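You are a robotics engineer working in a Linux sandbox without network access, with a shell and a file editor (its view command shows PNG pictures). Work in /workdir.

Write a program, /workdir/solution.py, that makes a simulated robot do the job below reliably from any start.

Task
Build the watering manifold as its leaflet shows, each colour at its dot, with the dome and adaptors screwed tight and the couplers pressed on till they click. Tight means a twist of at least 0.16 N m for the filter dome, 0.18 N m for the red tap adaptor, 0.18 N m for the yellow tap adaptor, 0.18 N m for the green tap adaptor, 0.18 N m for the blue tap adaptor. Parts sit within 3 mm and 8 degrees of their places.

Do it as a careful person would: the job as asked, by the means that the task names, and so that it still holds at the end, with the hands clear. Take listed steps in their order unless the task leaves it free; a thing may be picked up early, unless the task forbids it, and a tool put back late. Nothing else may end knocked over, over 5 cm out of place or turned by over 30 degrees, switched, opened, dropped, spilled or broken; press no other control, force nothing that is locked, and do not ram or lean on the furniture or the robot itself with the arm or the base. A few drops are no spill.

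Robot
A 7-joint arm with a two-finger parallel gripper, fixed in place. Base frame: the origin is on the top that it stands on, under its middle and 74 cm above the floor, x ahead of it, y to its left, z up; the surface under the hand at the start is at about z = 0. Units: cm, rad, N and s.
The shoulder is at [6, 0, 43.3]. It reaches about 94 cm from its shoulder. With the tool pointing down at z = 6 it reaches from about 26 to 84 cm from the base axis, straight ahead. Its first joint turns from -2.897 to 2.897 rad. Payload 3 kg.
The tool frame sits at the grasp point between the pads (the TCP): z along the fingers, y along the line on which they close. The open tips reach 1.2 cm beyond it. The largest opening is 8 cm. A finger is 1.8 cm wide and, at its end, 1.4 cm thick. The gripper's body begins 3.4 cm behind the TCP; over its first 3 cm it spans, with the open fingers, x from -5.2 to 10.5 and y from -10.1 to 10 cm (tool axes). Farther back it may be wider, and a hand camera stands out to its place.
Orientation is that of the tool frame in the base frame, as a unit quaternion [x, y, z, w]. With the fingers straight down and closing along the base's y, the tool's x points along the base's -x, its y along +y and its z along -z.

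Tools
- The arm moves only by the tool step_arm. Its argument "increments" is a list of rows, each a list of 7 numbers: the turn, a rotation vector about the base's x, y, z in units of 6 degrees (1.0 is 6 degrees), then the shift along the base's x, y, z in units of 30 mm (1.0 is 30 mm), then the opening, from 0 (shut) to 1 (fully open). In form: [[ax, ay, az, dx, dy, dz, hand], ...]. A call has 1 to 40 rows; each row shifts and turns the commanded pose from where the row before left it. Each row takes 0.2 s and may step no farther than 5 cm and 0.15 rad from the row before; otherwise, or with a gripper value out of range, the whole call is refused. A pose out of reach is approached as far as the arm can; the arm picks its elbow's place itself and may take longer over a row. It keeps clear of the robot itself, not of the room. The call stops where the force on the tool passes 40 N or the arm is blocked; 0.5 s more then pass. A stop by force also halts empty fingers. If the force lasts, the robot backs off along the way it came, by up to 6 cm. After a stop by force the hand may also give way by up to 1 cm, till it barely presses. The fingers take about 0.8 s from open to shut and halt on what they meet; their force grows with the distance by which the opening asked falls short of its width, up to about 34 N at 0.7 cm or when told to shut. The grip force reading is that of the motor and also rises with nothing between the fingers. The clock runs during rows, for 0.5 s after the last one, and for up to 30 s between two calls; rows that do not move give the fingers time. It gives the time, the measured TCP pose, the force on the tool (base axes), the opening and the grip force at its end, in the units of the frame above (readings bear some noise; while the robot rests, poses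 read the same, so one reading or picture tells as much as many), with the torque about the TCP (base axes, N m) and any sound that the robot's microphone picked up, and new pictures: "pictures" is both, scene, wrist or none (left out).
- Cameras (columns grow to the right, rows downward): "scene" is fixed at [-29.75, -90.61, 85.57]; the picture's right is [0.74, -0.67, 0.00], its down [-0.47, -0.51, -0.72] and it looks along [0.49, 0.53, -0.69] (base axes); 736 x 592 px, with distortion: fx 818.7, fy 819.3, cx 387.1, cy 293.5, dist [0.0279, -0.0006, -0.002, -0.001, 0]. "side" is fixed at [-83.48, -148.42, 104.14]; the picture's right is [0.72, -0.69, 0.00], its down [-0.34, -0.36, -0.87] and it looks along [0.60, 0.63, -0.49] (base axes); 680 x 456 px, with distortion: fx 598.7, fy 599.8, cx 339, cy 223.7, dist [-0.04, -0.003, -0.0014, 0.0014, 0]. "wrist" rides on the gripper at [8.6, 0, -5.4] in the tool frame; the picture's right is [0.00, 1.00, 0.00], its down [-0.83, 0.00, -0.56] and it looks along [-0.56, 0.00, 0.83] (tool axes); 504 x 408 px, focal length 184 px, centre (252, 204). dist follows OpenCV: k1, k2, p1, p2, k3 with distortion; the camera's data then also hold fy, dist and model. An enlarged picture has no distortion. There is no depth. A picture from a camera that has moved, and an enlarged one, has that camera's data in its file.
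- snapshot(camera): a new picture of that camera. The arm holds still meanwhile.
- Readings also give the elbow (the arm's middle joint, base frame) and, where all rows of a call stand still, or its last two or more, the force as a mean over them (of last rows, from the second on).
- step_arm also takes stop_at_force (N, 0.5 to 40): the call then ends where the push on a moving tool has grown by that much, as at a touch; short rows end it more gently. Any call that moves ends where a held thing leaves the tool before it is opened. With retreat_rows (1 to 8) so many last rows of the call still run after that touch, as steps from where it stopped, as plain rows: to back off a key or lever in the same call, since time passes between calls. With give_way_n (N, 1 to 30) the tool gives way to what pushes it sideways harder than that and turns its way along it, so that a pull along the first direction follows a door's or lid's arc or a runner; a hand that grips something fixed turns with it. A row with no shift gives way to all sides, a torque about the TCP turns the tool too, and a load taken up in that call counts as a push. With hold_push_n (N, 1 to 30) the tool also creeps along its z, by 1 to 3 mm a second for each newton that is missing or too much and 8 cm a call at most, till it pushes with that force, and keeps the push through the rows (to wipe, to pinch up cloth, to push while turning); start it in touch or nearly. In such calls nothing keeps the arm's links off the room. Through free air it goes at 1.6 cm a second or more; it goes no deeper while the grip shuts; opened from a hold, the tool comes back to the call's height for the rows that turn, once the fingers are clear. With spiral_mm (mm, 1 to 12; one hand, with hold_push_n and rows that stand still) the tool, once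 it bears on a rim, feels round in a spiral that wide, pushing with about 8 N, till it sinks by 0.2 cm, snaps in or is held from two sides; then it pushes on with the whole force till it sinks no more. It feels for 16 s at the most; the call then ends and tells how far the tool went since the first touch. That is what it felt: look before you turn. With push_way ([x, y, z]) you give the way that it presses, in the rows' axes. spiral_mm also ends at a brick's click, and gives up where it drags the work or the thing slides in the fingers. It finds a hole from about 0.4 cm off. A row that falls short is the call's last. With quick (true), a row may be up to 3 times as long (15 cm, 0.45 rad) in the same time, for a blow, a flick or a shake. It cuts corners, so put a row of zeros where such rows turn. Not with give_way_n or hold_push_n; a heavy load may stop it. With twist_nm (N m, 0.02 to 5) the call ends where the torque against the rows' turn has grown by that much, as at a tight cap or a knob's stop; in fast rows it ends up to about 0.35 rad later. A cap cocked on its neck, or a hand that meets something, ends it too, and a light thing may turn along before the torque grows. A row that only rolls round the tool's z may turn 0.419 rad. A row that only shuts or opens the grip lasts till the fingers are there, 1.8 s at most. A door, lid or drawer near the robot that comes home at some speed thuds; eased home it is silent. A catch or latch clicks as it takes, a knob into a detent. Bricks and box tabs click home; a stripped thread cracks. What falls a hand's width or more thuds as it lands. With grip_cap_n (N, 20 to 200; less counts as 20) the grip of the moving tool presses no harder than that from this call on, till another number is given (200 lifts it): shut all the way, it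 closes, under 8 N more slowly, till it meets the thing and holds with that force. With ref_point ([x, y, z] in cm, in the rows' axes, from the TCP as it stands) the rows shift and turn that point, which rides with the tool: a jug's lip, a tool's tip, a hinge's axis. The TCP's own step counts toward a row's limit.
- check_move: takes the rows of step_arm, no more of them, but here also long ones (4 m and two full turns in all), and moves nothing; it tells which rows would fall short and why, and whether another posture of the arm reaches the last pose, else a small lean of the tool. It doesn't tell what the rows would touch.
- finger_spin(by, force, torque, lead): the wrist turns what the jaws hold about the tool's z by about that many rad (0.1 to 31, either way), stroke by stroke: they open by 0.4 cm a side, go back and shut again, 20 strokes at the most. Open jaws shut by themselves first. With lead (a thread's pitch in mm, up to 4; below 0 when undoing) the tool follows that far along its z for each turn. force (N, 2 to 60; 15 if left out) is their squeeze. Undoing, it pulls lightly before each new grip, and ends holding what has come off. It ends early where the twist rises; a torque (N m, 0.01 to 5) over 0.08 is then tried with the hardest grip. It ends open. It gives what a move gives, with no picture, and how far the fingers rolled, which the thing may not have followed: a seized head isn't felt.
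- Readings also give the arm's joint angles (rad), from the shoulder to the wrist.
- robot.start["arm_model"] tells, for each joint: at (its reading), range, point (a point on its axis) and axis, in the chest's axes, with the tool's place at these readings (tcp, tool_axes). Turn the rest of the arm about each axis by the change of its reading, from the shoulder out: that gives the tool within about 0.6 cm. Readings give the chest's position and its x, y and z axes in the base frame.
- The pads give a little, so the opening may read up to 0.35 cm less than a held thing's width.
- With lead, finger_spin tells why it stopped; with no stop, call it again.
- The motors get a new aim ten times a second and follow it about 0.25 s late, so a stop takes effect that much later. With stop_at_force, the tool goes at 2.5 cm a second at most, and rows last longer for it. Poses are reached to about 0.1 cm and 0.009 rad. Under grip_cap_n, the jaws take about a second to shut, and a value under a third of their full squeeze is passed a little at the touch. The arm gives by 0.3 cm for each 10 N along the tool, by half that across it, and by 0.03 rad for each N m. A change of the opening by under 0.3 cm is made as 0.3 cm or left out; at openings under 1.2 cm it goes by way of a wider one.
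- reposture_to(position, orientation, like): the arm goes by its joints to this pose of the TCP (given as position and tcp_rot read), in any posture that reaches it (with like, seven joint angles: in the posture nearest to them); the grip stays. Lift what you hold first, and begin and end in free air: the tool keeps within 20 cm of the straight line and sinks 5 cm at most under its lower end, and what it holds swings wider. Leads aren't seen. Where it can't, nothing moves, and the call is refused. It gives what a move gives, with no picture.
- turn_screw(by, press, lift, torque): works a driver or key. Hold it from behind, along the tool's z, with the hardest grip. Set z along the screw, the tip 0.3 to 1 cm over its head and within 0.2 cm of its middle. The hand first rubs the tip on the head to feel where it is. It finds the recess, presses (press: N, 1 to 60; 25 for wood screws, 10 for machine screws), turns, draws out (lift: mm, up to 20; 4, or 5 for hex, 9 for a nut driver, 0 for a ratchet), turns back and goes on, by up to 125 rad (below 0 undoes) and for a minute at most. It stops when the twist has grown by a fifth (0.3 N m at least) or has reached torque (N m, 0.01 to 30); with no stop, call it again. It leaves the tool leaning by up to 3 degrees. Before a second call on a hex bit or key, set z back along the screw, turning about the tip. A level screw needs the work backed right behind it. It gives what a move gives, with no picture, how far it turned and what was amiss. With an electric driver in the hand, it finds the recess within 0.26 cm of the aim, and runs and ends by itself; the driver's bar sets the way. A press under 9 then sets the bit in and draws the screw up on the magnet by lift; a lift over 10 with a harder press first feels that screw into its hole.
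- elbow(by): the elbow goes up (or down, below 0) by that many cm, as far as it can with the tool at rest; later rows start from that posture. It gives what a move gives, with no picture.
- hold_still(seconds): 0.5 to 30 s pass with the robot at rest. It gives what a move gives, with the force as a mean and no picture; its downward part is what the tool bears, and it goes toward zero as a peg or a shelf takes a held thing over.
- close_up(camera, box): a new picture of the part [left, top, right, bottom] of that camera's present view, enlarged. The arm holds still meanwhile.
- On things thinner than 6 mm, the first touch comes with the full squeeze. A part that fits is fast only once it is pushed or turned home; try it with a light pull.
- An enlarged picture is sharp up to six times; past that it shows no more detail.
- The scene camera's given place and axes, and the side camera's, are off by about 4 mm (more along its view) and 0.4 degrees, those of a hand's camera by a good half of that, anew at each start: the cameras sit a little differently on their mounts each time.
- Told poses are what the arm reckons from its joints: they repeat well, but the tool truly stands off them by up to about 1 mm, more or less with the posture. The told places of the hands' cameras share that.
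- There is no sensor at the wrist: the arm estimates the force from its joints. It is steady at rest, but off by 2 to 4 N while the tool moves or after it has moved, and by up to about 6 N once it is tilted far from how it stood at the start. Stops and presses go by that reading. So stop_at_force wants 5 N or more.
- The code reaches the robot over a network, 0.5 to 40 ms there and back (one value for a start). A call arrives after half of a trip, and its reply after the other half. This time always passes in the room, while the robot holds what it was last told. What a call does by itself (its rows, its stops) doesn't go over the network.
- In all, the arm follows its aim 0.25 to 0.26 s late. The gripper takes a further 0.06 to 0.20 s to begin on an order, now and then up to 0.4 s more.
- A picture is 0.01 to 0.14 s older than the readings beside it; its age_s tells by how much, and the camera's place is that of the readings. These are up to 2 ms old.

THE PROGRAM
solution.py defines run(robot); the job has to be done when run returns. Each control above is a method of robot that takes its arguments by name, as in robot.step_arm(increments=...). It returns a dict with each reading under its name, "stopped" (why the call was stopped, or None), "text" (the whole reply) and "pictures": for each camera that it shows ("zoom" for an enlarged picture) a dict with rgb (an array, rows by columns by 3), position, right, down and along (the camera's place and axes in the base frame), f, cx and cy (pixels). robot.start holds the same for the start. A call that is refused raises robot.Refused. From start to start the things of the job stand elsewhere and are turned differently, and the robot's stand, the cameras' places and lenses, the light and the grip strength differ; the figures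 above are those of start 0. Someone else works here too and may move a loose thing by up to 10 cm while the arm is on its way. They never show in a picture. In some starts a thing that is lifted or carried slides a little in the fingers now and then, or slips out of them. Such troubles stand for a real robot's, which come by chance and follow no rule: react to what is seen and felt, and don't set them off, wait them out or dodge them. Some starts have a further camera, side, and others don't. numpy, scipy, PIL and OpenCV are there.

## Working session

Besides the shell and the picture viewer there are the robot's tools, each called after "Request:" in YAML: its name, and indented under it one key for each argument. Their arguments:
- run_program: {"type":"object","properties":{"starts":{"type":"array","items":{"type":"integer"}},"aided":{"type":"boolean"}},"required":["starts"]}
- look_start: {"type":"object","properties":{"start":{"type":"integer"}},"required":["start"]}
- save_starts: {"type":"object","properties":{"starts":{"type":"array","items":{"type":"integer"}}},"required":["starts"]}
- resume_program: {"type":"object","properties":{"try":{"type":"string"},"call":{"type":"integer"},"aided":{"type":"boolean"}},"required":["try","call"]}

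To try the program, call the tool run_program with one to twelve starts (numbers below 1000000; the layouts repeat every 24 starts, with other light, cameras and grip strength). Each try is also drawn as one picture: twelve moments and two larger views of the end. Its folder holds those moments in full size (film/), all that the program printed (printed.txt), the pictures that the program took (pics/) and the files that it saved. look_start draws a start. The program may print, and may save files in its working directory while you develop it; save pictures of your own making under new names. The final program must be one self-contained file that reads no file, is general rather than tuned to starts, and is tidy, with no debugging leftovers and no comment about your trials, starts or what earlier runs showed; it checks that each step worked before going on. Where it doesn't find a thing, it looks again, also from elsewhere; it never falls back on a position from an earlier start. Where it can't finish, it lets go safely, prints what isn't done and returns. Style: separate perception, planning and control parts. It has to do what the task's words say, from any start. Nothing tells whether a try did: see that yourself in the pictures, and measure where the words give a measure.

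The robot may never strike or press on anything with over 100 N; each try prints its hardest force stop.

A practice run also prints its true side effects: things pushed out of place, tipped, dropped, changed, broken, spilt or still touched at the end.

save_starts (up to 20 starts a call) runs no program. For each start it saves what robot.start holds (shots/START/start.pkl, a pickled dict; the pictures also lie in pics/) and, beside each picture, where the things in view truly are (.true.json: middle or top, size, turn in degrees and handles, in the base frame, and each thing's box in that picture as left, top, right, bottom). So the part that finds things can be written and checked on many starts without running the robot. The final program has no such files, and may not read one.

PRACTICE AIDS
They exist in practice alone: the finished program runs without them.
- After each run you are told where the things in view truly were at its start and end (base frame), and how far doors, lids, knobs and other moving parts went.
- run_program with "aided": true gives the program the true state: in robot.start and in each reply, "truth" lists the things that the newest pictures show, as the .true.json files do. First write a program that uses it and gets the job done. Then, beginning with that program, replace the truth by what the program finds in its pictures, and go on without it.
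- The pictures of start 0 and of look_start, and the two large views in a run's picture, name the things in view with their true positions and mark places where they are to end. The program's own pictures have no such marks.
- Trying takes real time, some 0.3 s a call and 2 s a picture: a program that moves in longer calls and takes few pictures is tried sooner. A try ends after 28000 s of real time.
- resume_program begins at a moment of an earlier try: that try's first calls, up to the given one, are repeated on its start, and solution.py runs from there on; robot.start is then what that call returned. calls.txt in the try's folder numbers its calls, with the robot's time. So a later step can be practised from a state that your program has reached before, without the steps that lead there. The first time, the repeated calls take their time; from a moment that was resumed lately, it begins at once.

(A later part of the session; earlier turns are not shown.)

```bash
cd /workdir/dev; cat src/00_head.py src/10_kit.py src/30_arm.py
```

```text
"""Build the watering manifold: screen, dome, inserts, adaptors and couplers, in the leaflet's order.

Lengths are in cm, angles in rad unless named degrees; poses are 4 x 4 matrices in the base frame.
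The file runs from geometry and the kit's shapes through perception, planning and control to the job.
"""
from contextlib import suppress
from dataclasses import dataclass, field, replace
from functools import cache, cached_property
from itertools import chain, groupby, product

import cv2
import numpy as np
from scipy.optimize import least_squares
from scipy.spatial.transform import Rotation


class Trouble(Exception):
    """A step did not work out."""


# ======================================================================================
# Geometry
# ======================================================================================

X, Y, Z = np.eye(3)


def unit(v):
    v = np.asarray(v, float)
    return v / np.maximum(np.linalg.norm(v, axis=-1, keepdims=True), 1e-12)


def spin(axis, angle):
    """Rotation matrices about a unit axis, for one angle or an array of them."""
    angle = np.asarray(angle, float)[..., None, None]
    cross = np.cross(np.eye(3), axis)
    return np.eye(3) + np.sin(angle) * cross + (1 - np.cos(angle)) * (cross @ cross)


def pose(rotation=np.eye(3), position=(0, 0, 0)):
    rotation, position = np.asarray(rotation, float), np.asarray(position, float)
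    result = np.zeros(np.broadcast_shapes(rotation.shape[:-2], position.shape[:-1]) + (4, 4))
    result[..., :3, :3], result[..., :3, 3], result[..., 3, 3] = rotation, position, 1
    return result


def flat_pose(x, y, yaw):
    return pose(spin(Z, yaw), (x, y, 0))


def axis_pose(position, axis):
    """A pose whose z is the given axis."""
    z = unit(axis)
    y = unit(np.cross(Z, z)) if abs(z[2]) < 0.9 else unit(np.cross(z, X))
    return pose(np.column_stack([np.cross(y, z), y, z]), position)


def inverse(frame):
    back = np.swapaxes(frame[..., :3, :3], -1, -2)
    return pose(back, -(back @ frame[..., :3, 3:])[..., 0])


def carry(frame, points):
    """Points given in a frame (or in each of a stack of frames), in the frame's parent."""
    points = np.asarray(points, float)
    if frame.ndim == 2:
        return points @ frame[:3, :3].T + frame[:3, 3]
    return points @ np.swapaxes(frame[..., :3, :3], -1, -2) + frame[..., None, :3, 3]


def shifted(frame, offset):
    return pose(frame[..., :3, :3], frame[..., :3, 3] + offset)


def yaw_of(frame):
    return np.arctan2(frame[1, 0], frame[0, 0])


def angle_between(a, b):
    return np.arccos(np.clip(np.sum(unit(a) * unit(b), axis=-1), -1, 1))


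def turn_between(a, b):
    """The rotation vector that takes the orientation of pose a to that of pose b."""
    return Rotation.from_matrix(b[:3, :3] @ a[:3, :3].T).as_rotvec()


def wrapped(angle):
    return (angle + np.pi) % (2 * np.pi) - np.pi


@dataclass
class Solid:
    """A box (three half sizes) or a cylinder along z (radius and half length) about its pose."""
    pose: np.ndarray
    half: tuple
    margin: float = 0.0

    def distance(self, points):
        local = np.abs((points - self.pose[:3, 3]) @ self.pose[:3, :3])
        if len(self.half) == 2:
            local = np.stack([np.hypot(local[..., 0], local[..., 1]), local[..., 2]], axis=-1)
        beyond = local - self.half
        outside = np.sqrt(np.square(np.maximum(beyond, 0)).sum(axis=-1))
        return outside + np.minimum(beyond.max(axis=-1), 0) - self.margin

    def cuts(self, start, end):
        """Whether the straight lines from start to end pass through the solid."""
        start, end = ((points - self.pose[:3, 3]) @ self.pose[:3, :3] for points in (start, end))
        run, half = end - start + 1e-9, np.array(self.half) + self.margin
        sides = slice(0, 3) if len(half) == 3 else slice(2, 3)
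        shares = np.stack([(sign * half[-(sides.stop - sides.start):] - start[..., sides]) / run[..., sides]
                           for sign in (-1, 1)])
        enter, leave = shares.min(axis=0).max(axis=-1), shares.max(axis=0).min(axis=-1)
        if len(half) == 2:
            square = np.sum(run[..., :2] ** 2, axis=-1)
            nearest = -np.sum(start[..., :2] * run[..., :2], axis=-1) / square
            room = half[0] ** 2 - np.sum((start[..., :2] + nearest[..., None] * run[..., :2]) ** 2, axis=-1)
            chord = np.sign(room) * np.sqrt(np.abs(room) / square)
            enter, leave = np.maximum(enter, nearest - chord), np.minimum(leave, nearest + chord)
        return np.maximum(enter, 0) < np.minimum(leave, 1)


def ring(radius, z, count):
    angles = np.linspace(0, 2 * np.pi, count, endpoint=False)
    return np.column_stack([radius * np.cos(angles), radius * np.sin(angles), np.full(count, z)])


def box(frame, low, high, margin=0.0):
    low, high = np.array(low, float), np.array(high, float)
    return Solid(frame @ pose(position=(low + high) / 2), tuple((high - low) / 2), margin)


def post(frame, radius, bottom, top, x=0.0, y=0.0, margin=0.0):
    return Solid(frame @ pose(position=(x, y, (bottom + top) / 2)), (radius, (top - bottom) / 2), margin)


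# ======================================================================================
# The kit and the bench
# ======================================================================================

COLOURS = ('red', 'yellow', 'green', 'blue')


@dataclass(eq=False)
class Shape:
    """A turned part. Its outline runs from the middle of its bottom round to that of its top,
    as (radius, height, paint of the face that starts there); 'own' is the part's own colour."""
    name: str
    outline: tuple
    rests: tuple        # tilts of the axis, in degrees, at which it stays put on the bench
    stack: tuple        # cylinders that enclose it, each as radius, bottom and top
    barrel: tuple       # bottom and top of the stretch that is gripped from the side
    hold: float         # height of the TCP over the part's bottom when it is held from above
    girth: float        # width between the pads when it is held so
    squeeze: float = 200.0  # cap on the grip, in N

    @cached_property
    def profile(self):
        return np.array([corner[:2] for corner in self.outline], float)

    @cached_property
    def length(self):
        return self.profile[:, 1].max()

    @cached_property
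    def radius(self):
        return self.profile[:, 0].max()

    @cached_property
    def middle(self):
        return np.array([0, 0, self.length / 2])

    @cached_property
    def hull(self):
        return np.vstack([ring(radius, z, 12) for radius, z in self.profile if radius > 0])

    def fits_grip(self, width):
        return abs(width - self.girth) < 0.35

    def resting(self, place, tilt, heading, level=0.0):
        """The pose with its middle over a place, its axis tilted towards a heading, on a level surface."""
        axis = spin(Z, heading) @ (np.sin(tilt), 0, np.cos(tilt))
        lowest = np.min((self.profile[:, 1] - self.length / 2) * np.cos(tilt) - self.profile[:, 0] * np.sin(tilt))
        return axis_pose(np.array([*place[:2], level - lowest]) - self.length / 2 * axis, axis)


SCREEN = Shape('filter screen', (
    (0, 0, 'light'), (1.12, 0, 'light'), (1.25, 0.15, 'orange'), (1.25, 0.6, 'grey'), (1.25, 2.8, 'orange'),
    (1.25, 3.2, 'grey'), (1.25, 5.4, 'orange'), (1.25, 5.85, 'light'), (1.12, 6.0, 'light'), (0, 6.0, None)),
    rests=(0, 90), stack=((1.25, 0, 6.0),), barrel=(0.2, 5.8), hold=5.2, girth=2.45, squeeze=20.0)
DOME = Shape('filter dome', (
    (0, 1.5, 'dim'), (2.05, 1.5, 'black'), (2.05, 0, 'black'), (2.4, 0, 'black'), (2.4, 1.6, 'black'),
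    (2.3, 1.7, 'pale'), (2.3, 6.1, 'pale'), (2.0, 6.4, 'pale'), (0, 6.4, None)),
    rests=(0, 90, 180), stack=((2.4, 0, 6.4),), barrel=(1.7, 6.1), hold=5.0, girth=4.7, squeeze=20.0)
INSERT = Shape('flow insert', (
    (0, 0, 'white'), (0.62, 0, 'white'), (0.72, 0.1, 'white'), (0.72, 1.15, 'white'), (1.1, 1.15, 'white'),
    (1.1, 1.45, 'white'), (0.65, 1.45, 'white'), (0.65, 2.4, 'white'), (0.57, 2.5, 'white'), (0, 2.5, None)),
    rests=(0, 71, 116, 180), stack=((0.72, 0, 1.15), (1.1, 1.15, 1.45), (0.65, 1.45, 2.5)), barrel=(1.15, 1.45),
    hold=2.95, girth=1.2)
INSERT_FOOT = 1.25      # an insert that is wider between the pads stands on its head
ADAPTOR = Shape('tap adaptor', (
    (0, 2.0, 'own'), (1.3, 2.0, 'own'), (1.3, 0, 'own'), (1.6, 0, 'own'), (1.6, 2.5, 'own'), (1.48, 2.7, 'own'),
    (0.78, 2.7, 'own'), (0.78, 4.25, 'black'), (0.78, 4.5, 'own'), (0.78, 4.7, 'own'), (0.55, 5.0, 'own'),
    (0, 5.0, None)),
    rests=(0, 90), stack=((1.6, 0, 2.7), (0.78, 2.7, 5.0)), barrel=(0.0, 2.5), hold=2.3, girth=3.1)
COUPLER = Shape('hose coupler', (
    (0, 2.3, 'dim'), (0.9, 2.3, 'own'), (0.9, 0, 'own'), (1.5, 0, 'own'), (1.5, 2.4, 'own'), (1.36, 2.4, 'grey'),
    (1.36, 3.7, 'grey'), (0.8, 4.35, 'grey'), (0.36, 4.35, 'grey'), (0.42, 5.45, 'grey'), (0.3, 6.0, 'grey'),
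    (0, 6.0, None)),
    rests=(0, 90), stack=((1.5, 0, 4.0), (0.55, 4.0, 6.0)), barrel=(0.0, 2.4), hold=3.75, girth=2.6)


@dataclass(eq=False)
class Part:
    shape: Shape
    colour: str
    pose: np.ndarray
    match: float = 1.0      # how well it agreed with the picture

    @property
    def axis(self):
        return self.pose[:3, 2]

    @property
    def middle(self):
        return carry(self.pose, self.shape.middle)

    @property
    def tilt(self):
        return angle_between(self.axis, Z)

    def solids(self, margin=0.0):
        return [post(self.pose, *cylinder, margin=margin) for cylinder in self.shape.stack]


# The manifold's frame lies under its middle, x running from the filter to the last outlet.
PLATE_TOP = 1.5
RIM_HEIGHT = 7.5
HOUSING_X = -13.5
OUTLET_SPACING = 6.5
OUTLET_X = -6.0 + OUTLET_SPACING * np.arange(4)
DOTS = np.array([(x, -4.0, PLATE_TOP) for x in OUTLET_X])
DOT_RADIUS = 1.1

# The bench's frame lies at the middle of the leaflet's foot, y pointing behind the leaflet.
LEAFLET_WIDTH, LEAFLET_HEIGHT, LEAFLET_LEAN = 42.0, 29.7, 0.47
BENCH_HALF_WIDTH, BENCH_FRONT, BENCH_BACK = 55.0, -58.0, 19.0
BLOCK_HEIGHT = 1.8
BENCH_TOP = box(pose(), (-300, -300, -50), (300, 300, 0))


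def leaflet_face(bench):
    """A frame in the leaflet's face: x along its foot, y up its slope, z towards the reader."""
    return bench @ pose(spin(X, np.pi / 2 - LEAFLET_LEAN))


@dataclass(eq=False)
class Seat:
    """A place on the manifold. The heights are those of the part's bottom."""
    shape: Shape
    colour: str
    x: float
    home: float         # when it is home
    entered: float      # it has found its bore or thread if it gets this far down
    mouth: float        # where it first meets anything
    fastening: str      # 'drop', 'press', 'screw' or 'click'
    twist: float = 0.0  # N m that count as tight
    filled: bool = False    # its part is on it
    done: bool = False      # and is home and fast

    def __str__(self):
        owner = self.colour or ('' if self.x == HOUSING_X else f'outlet {list(OUTLET_X).index(self.x) + 1}')
        return f'{owner} {self.shape.name}'.strip()


def seats_in_order(dot_colours):
    outlets = list(zip(OUTLET_X, dot_colours))
    return ([Seat(SCREEN, None, HOUSING_X, 6.0, 6.3, RIM_HEIGHT, 'drop'),
             Seat(DOME, None, HOUSING_X, 6.3, 7.15, 12.0, 'screw', 0.16)]
            + [Seat(INSERT, None, x, 6.35, 7.1, RIM_HEIGHT, 'press') for x, _ in outlets]
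            + [Seat(ADAPTOR, colour, x, 6.4, 7.15, 8.9, 'screw', 0.18) for x, colour in outlets]
            + [Seat(COUPLER, colour, x, 9.1, 9.8, 11.4, 'click') for x, colour in outlets])


@dataclass
class World:
    """What is known of the bench and of the things on it."""
    manifold: np.ndarray
    bench: np.ndarray
    block: Solid = None
    loose: list = field(default_factory=list)
    seats: list = field(default_factory=list)

    def on_seat(self, seat, bottom=None):
        frame = self.manifold @ pose(position=(seat.x, 0, seat.home if bottom is None else bottom))
        return Part(seat.shape, seat.colour, frame)

    def leaflet(self):
        half = LEAFLET_WIDTH / 2
        return box(leaflet_face(self.bench), (-half, 0, -9), (half, LEAFLET_HEIGHT, 0), margin=0.5)

    def walls(self):
        return [box(self.bench, (-300, BENCH_BACK, 0), (300, 300, 300)),
                box(self.bench, (-300, -300, 0), (-BENCH_HALF_WIDTH, 300, 300)),
                box(self.bench, (BENCH_HALF_WIDTH, -300, 0), (300, 300, 60))]

    def plate(self):
        return box(self.manifold, (-18, -5.5, 0), (18, 5.5, PLATE_TOP))

    def pipework(self, without=None):
        """The manifold above its plate, with the parts that are on it."""
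        frame = self.manifold
        return ([box(frame, (-18, -1.9, PLATE_TOP), (16.8, 1.9, 5.5)),
                 post(frame, 2.3, PLATE_TOP, 5.9, x=HOUSING_X), post(frame, 1.95, 5.9, RIM_HEIGHT, x=HOUSING_X)]
                + [post(frame, 1.3, 5.5, RIM_HEIGHT, x=x) for x in OUTLET_X]
                + [solid for seat in self.seats if seat.filled and seat is not without
                   for solid in self.on_seat(seat).solids()])

    def solids(self, without=None):
        """Everything that stands on the bench or round it, but for one loose part or that of one seat."""
        return (self.walls() + [self.leaflet(), self.plate()] + self.pipework(without) + [self.block] * bool(self.block)
                + [solid for part in self.loose if part is not without for solid in part.solids()])

    def tallest(self):
        return max([RIM_HEIGHT] + [seat.home + seat.shape.length for seat in self.seats if seat.filled])

    def level_at(self, place):
        """The height of the surface under a place: the manifold's plate, the block or the bench."""
        for solid, height in ((self.plate(), PLATE_TOP), (self.block, BLOCK_HEIGHT)):
            if solid and solid.distance(np.array([*place[:2], 1.0])) < 0:
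                return height
        return 0.0

    def parts_for(self, seat):
        return [part for part in self.loose if part.shape is seat.shape and part.colour == seat.colour]

    def all_known(self):
        return len(self.loose) >= sum(not seat.filled for seat in self.seats)


# ======================================================================================
# Planning: the arm's kinematics and what it may touch
# ======================================================================================

SHOULDER = np.array([6.0, 0.0, 43.3])
UPPER_ARM = np.array([8.25, 0.0, 31.6])
FOREARM = np.array([-8.25, 0.0, 38.4])
WRIST_TO_TCP = np.array([-8.8, 0.0, 20.7])
JOINT_AXES = (Z, Y, Z, Y, Z, Y, Z)
FULL_OPENING = 8.0

# Spheres that cover the links: (link, joint they are measured from, offset, radius).
LINK_SPHERES = (
    [(2, 0, (0, 0, z), 6.5) for z in (12, 19, 26)]
    + [(2, 1, (0, y, 0), 6.5) for y in (-5, 5)]
    + [(4, 2, (0, 0, z), 6.2) for z in (-31, -25, -19)]
    + [(4, 2, (0, y, z), 4.2) for y in (-6, 6) for z in (-14, -8)]
    + [(5, 2, (0, y, 0), 5.2) for y in (-6, 0, 6)]
    + [(5, 2, (-8.8, 0, z), 4.8) for z in (-4, 0, 4, 7.5)]
    + [(5, 2, (-4.4, y, 0), 4.5) for y in (-2, 2)])
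LINK_RADII = np.array([sphere[3] for sphere in LINK_SPHERES])
OUTER_LINKS = np.array([sphere[1] == 2 and sphere[2][2] > -15 for sphere in LINK_SPHERES])

STAND = [box(pose(), (-19.8, -13.3, 6.8), (14.5, 22.2, 10.0)),
         post(pose(), 12.5, 0.0, 7.0),
         post(pose(), 4.0, 10.0, 150.0, x=-16.0, y=18.0)]
TRUNK = [box(pose(), (-10.0, -9.5, 10.0), (8.0, 9.5, 22.0)),
         post(pose(), 7.3, 10.0, 32.0, x=SHOULDER[0]),
         post(pose(), 11.5, 33.0, 50.0, x=SHOULDER[0])]
BODY = STAND + TRUNK
YOKE = box(pose(), (0, -5.5, 0), (0, 5.5, 0), margin=9.8)   # about the shoulder; it turns with the first joint


def forward(joints):
    """The links' rotations, the places of shoulder, elbow and wrist, and the tool's pose."""
    joints = np.asarray(joints, float)
    rotations = [spin(Z, joints[..., 0])]
    for i in range(1, 7):
        rotations.append(rotations[-1] @ spin(JOINT_AXES[i], joints[..., i]))
    elbow = SHOULDER + rotations[2] @ UPPER_ARM
    wrist = elbow + rotations[3] @ FOREARM
    return rotations, (SHOULDER, elbow, wrist), pose(rotations[6], wrist + rotations[5] @ WRIST_TO_TCP)


def tool_pose(joints):
    return forward(joints)[2]


def postures(tools, rolls):
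    """Joint angles for n tool poses and m angles of the last joint: (n, 4 m, 7), nan where none."""
    last = np.broadcast_to(rolls, (len(tools), np.shape(rolls)[-1]))
    link6 = tools[:, None, :3, :3] @ spin(Z, -last)
    reach = tools[:, None, :3, 3] - link6 @ WRIST_TO_TCP - SHOULDER
    upper, fore = np.linalg.norm(UPPER_ARM), np.linalg.norm(FOREARM)
    kink = np.arctan2(UPPER_ARM[0], UPPER_ARM[2]) - np.arctan2(FOREARM[0], FOREARM[2])
    in6 = np.einsum('nmij,nmi->nmj', link6, reach)
    found = []
    with np.errstate(invalid='ignore'):
        q4 = kink + np.arccos((np.sum(reach ** 2, axis=-1) - upper ** 2 - fore ** 2) / (2 * upper * fore))
        in4 = spin(Y, -q4) @ UPPER_ARM + FOREARM
        swing = np.arccos(in4[..., 2] / np.hypot(in6[..., 0], in6[..., 2]))
    for side in (1, -1):
        q6 = wrapped(side * swing - np.arctan2(in6[..., 0], in6[..., 2]))
        in5 = (spin(Y, q6) @ in6[..., None])[..., 0]
        q5 = wrapped(np.arctan2(0, in4[..., 0]) - np.arctan2(in5[..., 1], in5[..., 0]))
        link3 = link6 @ spin(Y, -q6) @ spin(Z, -q5) @ spin(Y, -q4)
        for lean in (1, -1):
            q1 = np.arctan2(lean * link3[..., 1, 2], lean * link3[..., 0, 2])
            q2 = lean * np.arccos(np.clip(link3[..., 2, 2], -1, 1))
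            q3 = np.arctan2(lean * link3[..., 2, 1], -lean * link3[..., 2, 0])
            found.append(np.stack([q1, q2, q3, q4, q5, q6, last], axis=-1))
    return np.concatenate(found, axis=1)


def lattice(low, high, step):
    """Points on the faces of a box."""
    axes = [np.linspace(a, b, max(2, int(np.ceil((b - a) / step)) + 1)) for a, b in zip(low, high)]
    points = np.array(list(product(*axes)))
    return points[(np.isclose(points, low) | np.isclose(points, high)).any(axis=1)]


@cache
def hand_pieces(opening):
    """The two fingers, the palm, and the fittings and camera beside it, as point sets in the tool frame."""
    tip = lattice((-0.95, 0, -0.55), (0.95, 1.45, 1.2), 0.9)
    shank = np.vstack([lattice((-1.0, y, z), (1.0, y + 0.8, z), 1.0) for y, z in ((1.2, -1.4), (1.8, -2.3), (1.8, -3.2))])
    finger = np.vstack([tip, shank]) + (0, opening / 2, 0)
    palm = np.vstack([lattice((-1.9, -10.1, -3.4), (1.9, 10.1, -3.4), 1.05)]
                     + [lattice((-x, -10.2, z), (x, 10.2, z), 1.9) for x, z in ((2.25, -5.5), (2.55, -8), (2.85, -11))])
    camera = carry(pose(spin(Y, -0.6), (9.3, 0, -6.65)), lattice((-1.3,) * 3, (1.3,) * 3, 1.3))
    return [finger, finger * (1, -1, 1), palm, camera,
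            lattice((-5.2, -2.0, -8.3), (-2.9, 2.0, -4.5), 1.35),
            np.linspace((3.0, 0, -9.0), (8.0, 0, -6.8), 5),
            lattice((-3.5, -9.0, -15.0), (3.5, 10.4, -11.5), 3.3)]


def clearance(points, solids, radii=0.0):
    """The least distance from each of n point clouds (n, m, 3) to the solids."""
    least = np.full(len(points), np.inf)
    middle = points.mean(axis=1)
    spread = np.max(np.linalg.norm(points - middle[:, None], axis=-1) + radii, axis=1)
    for solid in solids:
        near = solid.distance(middle) - spread < np.minimum(least, 6.0)
        if near.any():
            least[near] = np.minimum(least[near], (solid.distance(points[near]) - radii).min(axis=1))
    return np.minimum(least, 6.0)


def cramped(room, enough=2.0):
    """What it costs to have so little room."""
    return 3 * np.square(1 - np.minimum(room, enough) / enough)


def hand_clearance(tools, opening, solids):
    """The least distance from the hand to the solids, for a stack of tool poses of any shape."""
    flat = tools.reshape(-1, 4, 4)
    gaps = [clearance(carry(flat, piece), solids) for piece in hand_pieces(opening)]
    return np.min(gaps, axis=0).reshape(tools.shape[:-2])


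def hand_solids(tool, opening):
    """The fingers and the palm, as things that hide what lies behind them."""
    fingers = [((-0.95, 0, -0.55), (0.95, 1.45, 1.2)), ((-1.05, 0.3, -3.4), (1.05, 2.6, -0.55))]
    return [box(tool, (-2.0, -10.2, -6.0), (2.0, 10.2, -3.4))] + [
        box(tool @ pose(spin(Z, side)) @ pose(position=(0, opening / 2, 0)), low, high, margin=0.05)
        for side in (0, np.pi) for low, high in fingers]


def link_centres(joints):
    rotations, anchors, _ = forward(joints)
    return np.stack([anchors[joint] + rotations[link] @ np.array(offset, float)
                     for link, joint, offset, _ in LINK_SPHERES], axis=-2)


def arm_clearance(joints, solids):
    centres = link_centres(joints)
    outer, radii = centres[:, OUTER_LINKS], LINK_RADII[OUTER_LINKS]
    return np.min([clearance(centres, solids + STAND + [BENCH_TOP], LINK_RADII), clearance(outer, TRUNK, radii),
                   clearance((outer - SHOULDER) @ spin(Z, joints[:, 0]), [YOKE], radii)], axis=0)
```

```bash
cd /workdir/dev; cat src/31_paths.py src/32_plans.py
```

```text
class Kinematics:
    """Chooses postures for tool poses and finds free ways between postures."""

    LIMIT_MARGIN = 0.07
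    ARM_MARGIN = 1.0

    def __init__(self, arm_model):
        self.low, self.high = np.array(arm_model['range'], float).T

    def strain(self, joints):
        """How awkward a posture is; infinite beyond the joints' ends."""
        room = np.minimum(joints - self.low, self.high - joints) - self.LIMIT_MARGIN
        cost = (np.sum(np.square(np.maximum(0.35 - room, 0) / 0.28), axis=-1)
                + 0.25 * joints[..., 2] ** 2 + 0.3 * joints[..., 4] ** 2
                + 6 * np.maximum(-0.45 - joints[..., 1], 0) + 2 * np.maximum(0.9 - joints[..., 3], 0))
        with np.errstate(invalid='ignore'):
            return np.where((room > 0).all(axis=-1) & (joints[..., 3] > 0.62), cost, np.inf)

    def solve(self, strokes, solids, near=None, pull=0.15, roll=0.0):
        """The best postures along each stroke of tool poses (n, k, 4, 4), and their cost.

        They leave the last joint room to roll on by `roll`."""
        count, length = strokes.shape[:2]
        rolls = np.arange(self.low[6], self.high[6] - roll, 0.06)
        joints = postures(strokes.reshape(-1, 4, 4), rolls).reshape(count, length, 4 * len(rolls), 7).swapaxes(1, 2)
        cost = self.strain(joints).max(axis=2)
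        if length > 1:
            cost = cost + 3 * np.maximum(np.abs(np.diff(joints, axis=2)).max(axis=(2, 3)) - 0.35, 0)
        if near is not None:
            cost = cost + pull * np.linalg.norm(joints[:, :, 0] - near, axis=-1)
        cost = np.nan_to_num(cost, nan=np.inf, posinf=np.inf)
        best, best_cost = np.zeros((count, length, 7)), np.full(count, np.inf)
        for choice in np.argsort(cost, axis=1).T[:24:2]:
            rows = np.flatnonzero(cost[np.arange(count), choice] < best_cost)
            if not len(rows):
                break
            tried = joints[rows, choice[rows]]
            room = arm_clearance(tried.reshape(-1, 7), solids).reshape(-1, length).min(axis=1)
            total = cost[rows, choice[rows]] + np.where(room > self.ARM_MARGIN, 1.5 * cramped(room, 5.5), np.inf)
            better = total < best_cost[rows]
            best[rows[better]], best_cost[rows[better]] = tried[better], total[better]
        return best, best_cost

    def leg_is_free(self, start, goal, solids, layer, opening, load):
        """Whether the straight way between two postures keeps clear, easing off near its ends."""
        joints = np.linspace(start, goal, int(np.abs(goal - start).max() / 0.03) + 3)
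        tools = tool_pose(joints)
        from_start, to_goal = (np.linalg.norm(tools[:, :3, 3] - end[:3, 3], axis=1) for end in tools[[0, -1]])

        def keeps(gap, wanted, rise=0.15):
            eased = np.minimum(gap[0] + rise * from_start, gap[-1] + rise * to_goal) - 0.25
            return (gap >= np.minimum(wanted, eased)).all()

        return (keeps(hand_clearance(tools, opening, [layer]), 1.0, 0.05) and keeps(arm_clearance(joints, solids), 1.5)
                and keeps(hand_clearance(tools, opening, solids + BODY), 2.0)
                and (load is None or keeps(clearance(carry(tools, load), solids + BODY + [layer]), 2.0)))

    def raised(self, joints, height, solids, inward=0.0):
        """A posture near the given one with the tool at a height, and drawn in towards the shoulder."""
        tool = tool_pose(joints)
        outward = (tool[:3, 3] - SHOULDER) * (1, 1, 0)
        radius = np.linalg.norm(outward)
        goal = shifted(tool, max(height - tool[2, 3], 0) * Z + inward * (38 - radius) * unit(outward))
        found, cost = self.solve(goal[None, None], solids, near=joints, pull=3.0)
        return found[0, 0] if np.isfinite(cost[0]) else None

    def way(self, start, goal, solids, layer, opening, load=None):
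        """Postures that lead from start to goal, as low as the things on the bench allow; or None."""
        def free(a, b):
            return self.leg_is_free(a, b, solids, layer, opening, load)

        def roomy(joints):
            return (joints is not None and np.isfinite(self.strain(joints))
                    and hand_clearance(tool_pose(joints), opening, solids + BODY + [layer]) > 1.0
                    and arm_clearance(joints[None], solids)[0] > self.ARM_MARGIN)

        if free(start, goal):
            return [goal]
        trees = [[start]], [[goal]]
        for side, via in self.vias(start, goal, solids):
            if not roomy(via):
                continue
            branches = sorted(trees[side], key=lambda branch: self.length(branch + [via]))
            branch = next((branch + [via] for branch in branches[:5] if free(branch[-1], via)), None)
            if branch is None:
                continue
            trees[side].append(branch)
            for way in sorted((branch + other[::-1] for other in trees[1 - side]), key=self.length)[:5]:
                if free(via, way[len(branch)]):
                    return way[::1 - 2 * side][1:]
        return None

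    def vias(self, start, goal, solids):
        """Postures to go by, each with the end (0 or 1) that it is tried from: above the ends, then anywhere."""
        for height, inward in product((12, 16, 21, 27, 34, 42), (0.0, 0.6)):
            yield from enumerate(self.raised(end, height, solids, inward) for end in (start, goal))
            yield 0, self.raised((start + goal) / 2, height, solids, inward)
        chance = np.random.default_rng(0)
        for count in range(400):
            via = start + chance.uniform(-0.1, 1.1, 7) * (goal - start) + chance.normal(0, 0.15 + count / 800, 7)
            yield count % 2, via

    @staticmethod
    def length(way):
        return np.linalg.norm(np.diff(way, axis=0), axis=1).sum()


# ======================================================================================
# Planning: grasps
# ======================================================================================

DOWN = np.diag([-1.0, 1.0, -1.0])
YAWS = np.radians(np.arange(0, 360, 15))
PAD_CENTRE = 0.32       # beyond the TCP
LIFT = 6.5              # of the hand over the pose in which it grasps or lets go
UPRIGHT = 0.12          # a part that is tilted less stands upright
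STROKE = np.pi / 2      # of the hand as it screws


@dataclass
class Grasps:
    """Tool poses that take hold of a part, with what each costs and the opening that they need."""
    tools: np.ndarray
    costs: np.ndarray
    opening: float
    tilt: float = None      # of the part's axis when it is set down; None if it is set down as it lay


def open_for(shape):
    return 2 * shape.radius + 2.0


def release_for(shape):
    return 2 * shape.radius + 0.9


def height_cost(tools, opening):
    """What it costs to have the hand so near the bench; infinite where it would touch."""
    lowest = (tools[..., 2, :3] @ np.vstack(hand_pieces(opening)).T).min(axis=-1) + tools[..., 2, 3]
    return np.where((lowest > 0.14) & (tools[..., 2, 2] < -0.5), cramped(lowest, 0.6), np.inf)


def grasp_cost(part, tools, opening):
    """What it costs to have the open hand so near the part and the bench, and so far from plumb."""
    costs = height_cost(tools, opening) + 2 * (1 + tools[..., 2, 2]) + 6 * tools[..., 2, 1] ** 2
    room = hand_clearance(tools[np.isfinite(costs)], opening, part.solids())
    costs[np.isfinite(costs)] += np.where(room > 0.25, cramped(room, 0.8), np.inf)
    return costs


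def best_of_rows(tools, costs):
    best = np.arange(len(tools)), costs.argmin(axis=1)
    return tools[best], costs[best]


def top_grasps(part):
    tools = pose(spin(Z, YAWS) @ DOWN, carry(part.pose, (0, 0, part.shape.hold)))
    return Grasps(tools, np.zeros(len(tools)), open_for(part.shape))


def pads_on(part, bottom, top, turns):
    """Tool poses (turns, places, 4, 4) with the pads on a stretch of a part, and a cost for being off its middle."""
    rim = min(0.7, (top - bottom) / 2)
    heights = np.linspace(bottom + rim, top - rim, int((top - bottom) / 0.6) + 1)
    heights, rises = np.array(list(product(np.r_[heights, top - rim + np.array([0.25, 0.5])], (0, 0.2, 0.4, 0.55)))).T
    pads = heights[:, None] * part.axis + rises[:, None] * Z
    off = np.linalg.norm(pads - np.clip(pads @ part.axis, bottom + rim, top - rim)[:, None] * part.axis, axis=-1)
    pads = part.pose[:3, 3] + pads[off < 0.62]
    return pose(turns[:, None], pads - PAD_CENTRE * turns[:, None, :, 2]), 3 * off[off < 0.62] ** 2


def setting_down(part, tools, tilt):
    """For each grasp, the tool's pose that sets the part down over the origin with its axis at a tilt."""
    if tilt is None:
        return shifted(tools, -part.middle * (1, 1, 0) - carry(part.pose, part.shape.hull)[:, 2].min() * Z)
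    held = inverse(tools) @ part.pose
    pitch = np.arctan2(held[..., 0, 2], -held[..., 2, 2])
    turns = DOWN @ spin(Y, pitch - np.where(pitch < 0, -tilt, tilt))
    middle = turns @ carry(held, [part.shape.middle])[..., 0, :, None]
    return pose(turns, carry(part.shape.resting((0, 0), tilt, 0), part.shape.middle) - middle[..., 0])


def standing_at(place, held, tool):
    """The pose, turned as little as may be from the given one, in which the tool stands a held part on a place."""
    turn = tool[:3, :3] @ spin(Y, np.arctan2(held.axis[0], -held.axis[2]))
    return pose(turn, place - turn @ held.pose[:3, 3])


def side_grasps(part):
    """Grasps square across the barrel, for each tilt at which they can set the part down, the most upright first."""
    turns = part.pose[:3, :3] @ np.array([spin(Z, roll) @ DOWN @ spin(Y, pitch) for roll, pitch in product(
        np.radians(np.arange(0, 360, 10)), np.radians(np.arange(-180, 180, 9)))])
    tools, costs = pads_on(part, *part.shape.barrel, turns[(turns[:, 2, 2] < -0.5) & (np.abs(turns[:, 2, 1]) < 0.4)])
    opening = open_for(part.shape)
    costs = costs + grasp_cost(part, tools, opening)
    for tilt in np.radians(part.shape.rests):
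        puts = setting_down(part, tools, tilt)
        grasps = Grasps(*best_of_rows(tools, costs + height_cost(puts, opening) + 2 * (1 + puts[..., 2, 2])), opening, tilt)
        if tilt < part.tilt + 0.8 and np.isfinite(grasps.costs).any():
            yield grasps


def skew_grasps(part):
    """Grasps askew or off centre, the mildest first. They may turn the part, and only serve to get it out of a corner."""
    yaws, pitches, rolls = np.radians(list(product(range(0, 360, 10), range(-54, 55, 18), range(-22, 23, 11)))).T
    turns = spin(Z, yaws) @ DOWN @ spin(Y, pitches) @ spin(X, rolls)
    skews = np.arcsin(np.abs(turns[:, :, 1] @ part.axis))
    narrow, (bottom, top) = open_for(part.shape), part.shape.barrel
    for least, most, opening in ((0, 0.4, narrow), (0, 0.4, narrow + 2), (0.4, 0.8, narrow + 1), (0.8, 2.0, narrow + 3)):
        chosen, opening = (skews >= least) & (skews < most), min(opening, FULL_OPENING)
        if not chosen.any():
            continue
        tools, costs = pads_on(part, bottom, max(top, part.shape.hold - PAD_CENTRE), turns[chosen])
        tools, costs = best_of_rows(tools, costs + 0.3 * np.linalg.norm(tools[..., :3, 3] - part.middle, axis=-1)
                                    + height_cost(tools, opening))
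        asides = np.array([-1, 0, 1]) * (opening - narrow) / 2
        tools = tools[:, None] @ pose(position=asides[:, None] * Y)
        costs = (costs + 3 * skews[chosen])[:, None] + 0.5 * np.abs(asides) + grasp_cost(part, tools, opening)
        yield Grasps(tools.reshape(-1, 4, 4), costs.ravel(), opening)


def next_grasps(part):
    """A few unlike tool poses that would bring a part on."""
    if part.tilt < UPRIGHT:
        return top_grasps(part).tools[::8]
    grasps = next(side_grasps(part), None) or next(skew_grasps(part))
    sides = [np.where((grasps.tools[:, 2, 0] > 0) == camera_up, grasps.costs, np.inf) for camera_up in (True, False)]
    return grasps.tools[[side.argmin() for side in sides]]


# ======================================================================================
# Planning: looks, moves of parts, and the way onto a seat
# ======================================================================================

@dataclass
class Visit:
    """A pose of the tool down among the things, with the pose and posture above from which it is reached."""
    tool: np.ndarray
    hover: np.ndarray
    joints: np.ndarray
    cost: float


@dataclass
class Move:
    """How a part is picked up, and where it is set down; nowhere if it goes on to its seat."""
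    part: Part
    opening: float
    pick: Visit
    place: Visit = None


class Planner:
    """Chooses what the hand does, from what is known of the world."""

    ROOM = 0.35

    def __init__(self, kinematics, eyes, world):
        self.kinematics, self.eyes, self.world = kinematics, eyes, world
        self.whim = 0.0     # how much say chance has, so that what has failed is not tried over and over
        self.chance = np.random.default_rng(0)

    def whims(self, count):
        return self.whim * self.chance.random(count)

    def way(self, start, goal, opening, load=None):
        """Postures from start to goal, above whatever may lie on the bench unseen."""
        layer = replace(BENCH_TOP, margin=6.0 if load is None else 3.0)
        way = self.kinematics.way(start, goal, self.world.solids(), layer, opening, load)
        if way is None:
            raise Trouble('there is no free way for the arm')
        return way

    def reachable(self, strokes, costs, solids, near, pull=0.15, roll=0.0):
        """Visits for those strokes of tool poses, from hover to goal, that the arm can make; the best first."""
        order, visits = np.argsort(costs)[:np.isfinite(costs).sum()], []
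        for start in range(0, len(order), 60):
            batch = order[start:start + 60]
            if visits and visits[0].cost < costs[batch[0]] + 0.5:
                break
            joints, strains = self.kinematics.solve(strokes[batch], solids, near, pull, roll)
            visits += [Visit(stroke[-1], stroke[0], postures_along[0], cost) for stroke, postures_along, cost
                       in zip(strokes[batch], joints, costs[batch] + strains) if np.isfinite(cost)]
            visits.sort(key=lambda visit: visit.cost)
        return visits

    def look(self, target, distance, joints, side=None, outline=ring(3.0, 0, 8)):
        """A posture from which the hand camera sees a place, if asked from about a compass side; or None."""
        leans, bearings, distances, yaws = np.array(list(product(
            np.radians((0, -20, 20, -40, 40)), np.radians((5, 20, 35)), (distance, distance + 7), YAWS[::2]))).T
        turns = spin(Z, yaws) @ DOWN @ spin(Y, leans)
        sights = distances[:, None] * (spin(Y, -bearings) @ Z) + self.eyes.mount[:3, 3]
        tools = pose(turns, target - (turns @ sights[..., None])[..., 0])
        eyes = (tools @ self.eyes.mount)[:, :3, 3]
        costs = (2 * leans) ** 2 + (4 * (angle_between(eyes - target, Z) - 0.4)) ** 2 + 0.1 * (distances - distance)
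        if side is not None:
            costs += 2 * wrapped(yaws + np.pi - side) ** 2
        solids = self.world.solids()
        blockers = [solid for solid in [self.world.leaflet()] + self.world.pipework() + BODY
                    if solid.distance(target + outline).min() > 0]
        costs += 12 * hidden(eyes[:, None], target + outline, blockers).mean(axis=1)
        room = hand_clearance(tools, FULL_OPENING, solids + BODY + [replace(BENCH_TOP, margin=6.0)])
        visits = self.reachable(tools[:, None], np.where((room > 3) & (costs < 14), costs, np.inf), solids, joints, 0.4)
        return visits[0].joints if visits else None

    def descents(self, grasps, part, near, picking):
        """Visits to those tool poses that the open hand can come down to, straight down or along its fingers."""
        solids = self.world.solids(without=part)
        keep = np.flatnonzero(np.isfinite(grasps.costs))
        keep = keep[hand_clearance(grasps.tools[keep], grasps.opening, solids + BODY) > self.ROOM]
        tools, costs = grasps.tools[keep], grasps.costs[keep] + self.whims(len(keep))
        backs = tools[:, :3, 2] / tools[:, 2:3, 2]
        slanted = np.linalg.norm(backs, axis=1) > 1.04
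        lifts = LIFT * np.vstack([np.tile(Z, (len(tools), 1)), backs[slanted]])
        tools, costs = np.concatenate([tools, tools[slanted]]), np.r_[costs, costs[slanted] + 1.0]
        ways = shifted(tools[:, None], np.linspace(1, 0, 5)[:, None] * lifts[:, None])
        room = hand_clearance(ways, grasps.opening, solids + BODY).min(axis=1)
        costs = np.where(room > self.ROOM, costs + cramped(room), np.inf)
        if picking:
            costs += self.lifting_cost(part, ways, grasps.opening, solids + BODY)
        return self.reachable(ways[:, [0, -1]], costs, solids, near, pull=0.15 if picking else 0.4)

    def lifting_cost(self, part, ways, opening, solids):
        """Infinite where the hand would strike the part or the part something else; high where it is out of sight."""
        hull = carry(part.pose, part.shape.hull)
        lifts = ways[:, :, None, :3, 3] - ways[:, -1:, None, :3, 3]
        room = clearance((hull + lifts).reshape(-1, *hull.shape), solids).reshape(ways.shape[:2])
        free = ((room.min(axis=1) > np.minimum(room[:, -1] - 0.1, 0.5))
                & (hand_clearance(ways[:, :-1], opening, part.solids()).min(axis=1) > 0.25))
        eyes = (ways[:, 0] @ self.eyes.mount)[:, None, :3, 3]
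        return np.where(free, 5 * hidden(eyes, hull, solids).mean(axis=1), np.inf)

    def move_for(self, part, joints):
        """The move that brings a part nearest to its seat: onto it, upright, or to a better place; or None."""
        if part.tilt < UPRIGHT:
            grasps = top_grasps(part)
            picks = self.descents(grasps, part, joints, picking=True)
            if picks:
                return Move(part, grasps.opening, picks[0])
        return self.move_aside(part, joints)

    def move_aside(self, part, joints, away_from=None):
        """The move that sets a part down at a free place, as nearly upright as one grasp can; or None."""
        for grasps in chain(side_grasps(part), skew_grasps(part)):
            for pick in self.descents(grasps, part, joints, picking=True)[:2]:
                place = self.place_for(part, grasps, pick, away_from)
                if place:
                    return Move(part, grasps.opening, pick, place)
        return None

    def free_places(self, part, joints, away_from):
        """Places on the bench with room for a part, and their costs; the best first."""
        world = self.world
        spots = level_grid(world.bench, (-44, -42), (44.1, -3), 2.5, 0.0).reshape(-1, 3)
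        room = np.min([solid.distance(spots + z * Z) for solid in world.solids(without=part) + BODY for z in (1, 7)],
                      axis=0) - part.shape.length / 2
        reach = np.linalg.norm((spots - SHOULDER)[:, :2], axis=1)
        costs = (cramped(room, 6.0) + np.square(np.maximum(np.abs(reach - 46) - 8, 0) / 6) + self.whims(len(spots))
                 + 0.04 * np.linalg.norm(spots - tool_pose(joints)[:3, 3], axis=1)
                 + 0.02 * np.linalg.norm(spots - world.manifold[:3, 3], axis=1))
        usable = (room > 1.5) & (away_from is None or np.linalg.norm(spots - away_from, axis=1) > 18)
        order = np.argsort(np.where(usable, costs, np.inf))[:usable.sum()]
        return spots[order], costs[order]

    def place_for(self, part, grasps, pick, away_from=None):
        """A visit that sets a part down where its next grasp is easy, or None."""
        put = setting_down(part, pick.tool, grasps.tilt)
        onward = next_grasps(replace(part, pose=put @ inverse(pick.tool) @ part.pose))
        spots, costs = self.free_places(part, pick.joints, away_from)
        for batch in (slice(0, 24, 3), slice(24, 96, 8), slice(96, None, 16)):
            frames = pose(spin(Z, YAWS), spots[batch, None]).reshape(-1, 4, 4)
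            prospects = np.minimum(self.prospects(frames[:, None] @ onward, part), 12 if batch.stop is None else np.inf)
            places = Grasps(frames @ put, np.repeat(costs[batch], len(YAWS)) + prospects, grasps.opening)
            visits = self.descents(places, part, pick.joints, picking=False)
            if visits:
                return visits[0]
        return None

    def prospects(self, tools, part):
        """For each row of tool poses, the cost of the easiest."""
        flat, solids = tools.reshape(-1, 4, 4), self.world.solids(without=part)
        room = hand_clearance(flat, open_for(part.shape), solids + BODY)
        costs = np.where(room > 1.2, cramped(room, 3.0), np.inf)
        costs[room > 1.2] += 1.5 * self.kinematics.solve(flat[room > 1.2, None], solids)[1]
        return costs.reshape(tools.shape[:2]).min(axis=1)

    def seat_visit(self, seat, joints):
        """The way down onto a seat, with room for a whole stroke if it is screwed, from a hover that shows the dots.

        The hover is turned against the pose on the seat by as much as that takes."""
        world, solids = self.world, self.world.solids(without=seat)
        tools = top_grasps(world.on_seat(seat)).tools
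        hovers = shifted(tools, (max(world.tallest(), seat.mouth) + 2.0 - seat.home) * Z)
        stroke = STROKE if seat.fastening == 'screw' else 0.0
        room = hand_clearance(tools[:, None] @ pose(spin(Z, np.linspace(0, stroke, 13))), release_for(seat.shape),
                              solids + BODY).min(axis=1)
        dots = np.array([len(self.dots_in_view(hover, seat.shape)) for hover in hovers])
        turns = wrapped(YAWS[:, None] - YAWS)
        views = np.where((dots >= 2) & (turns > -0.01) & (turns < stroke + 0.01), 0.7 * (4 - dots) + 0.2 * turns, np.inf)
        costs = np.where(room > 0.15, cramped(room, 1.2) + views.min(axis=1), np.inf) + self.whims(len(tools))
        visits = self.reachable(np.stack([hovers, tools], axis=1), costs, solids, joints, roll=stroke + 0.3)
        if not visits:
            raise Trouble('the hand cannot get at the seat')
        best = np.abs(tools - visits[0].tool).sum(axis=(1, 2)).argmin()
        posture = visits[0].joints + np.eye(7)[6] * turns[best, views[best].argmin()]
        return replace(visits[0], hover=tool_pose(posture), joints=posture)

    def dots_in_view(self, tool, shape):
        """The numbers of the dots that the hand camera sees whole while the hand holds a part from above."""
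        view = self.eyes.expected(tool)
        held = Part(shape, None, tool @ pose(DOWN, (0, 0, shape.hold)))
        rims = carry(self.world.manifold, DOTS[:, None] + ring(DOT_RADIUS + 0.3, 0.05, 8))
        blockers = held.solids(0.2) + hand_solids(tool, 2 * shape.radius) + self.world.pipework()
        return np.flatnonzero((view.shows(rims, 4) & ~hidden(view.eye, rims, blockers)).all(axis=1))
```

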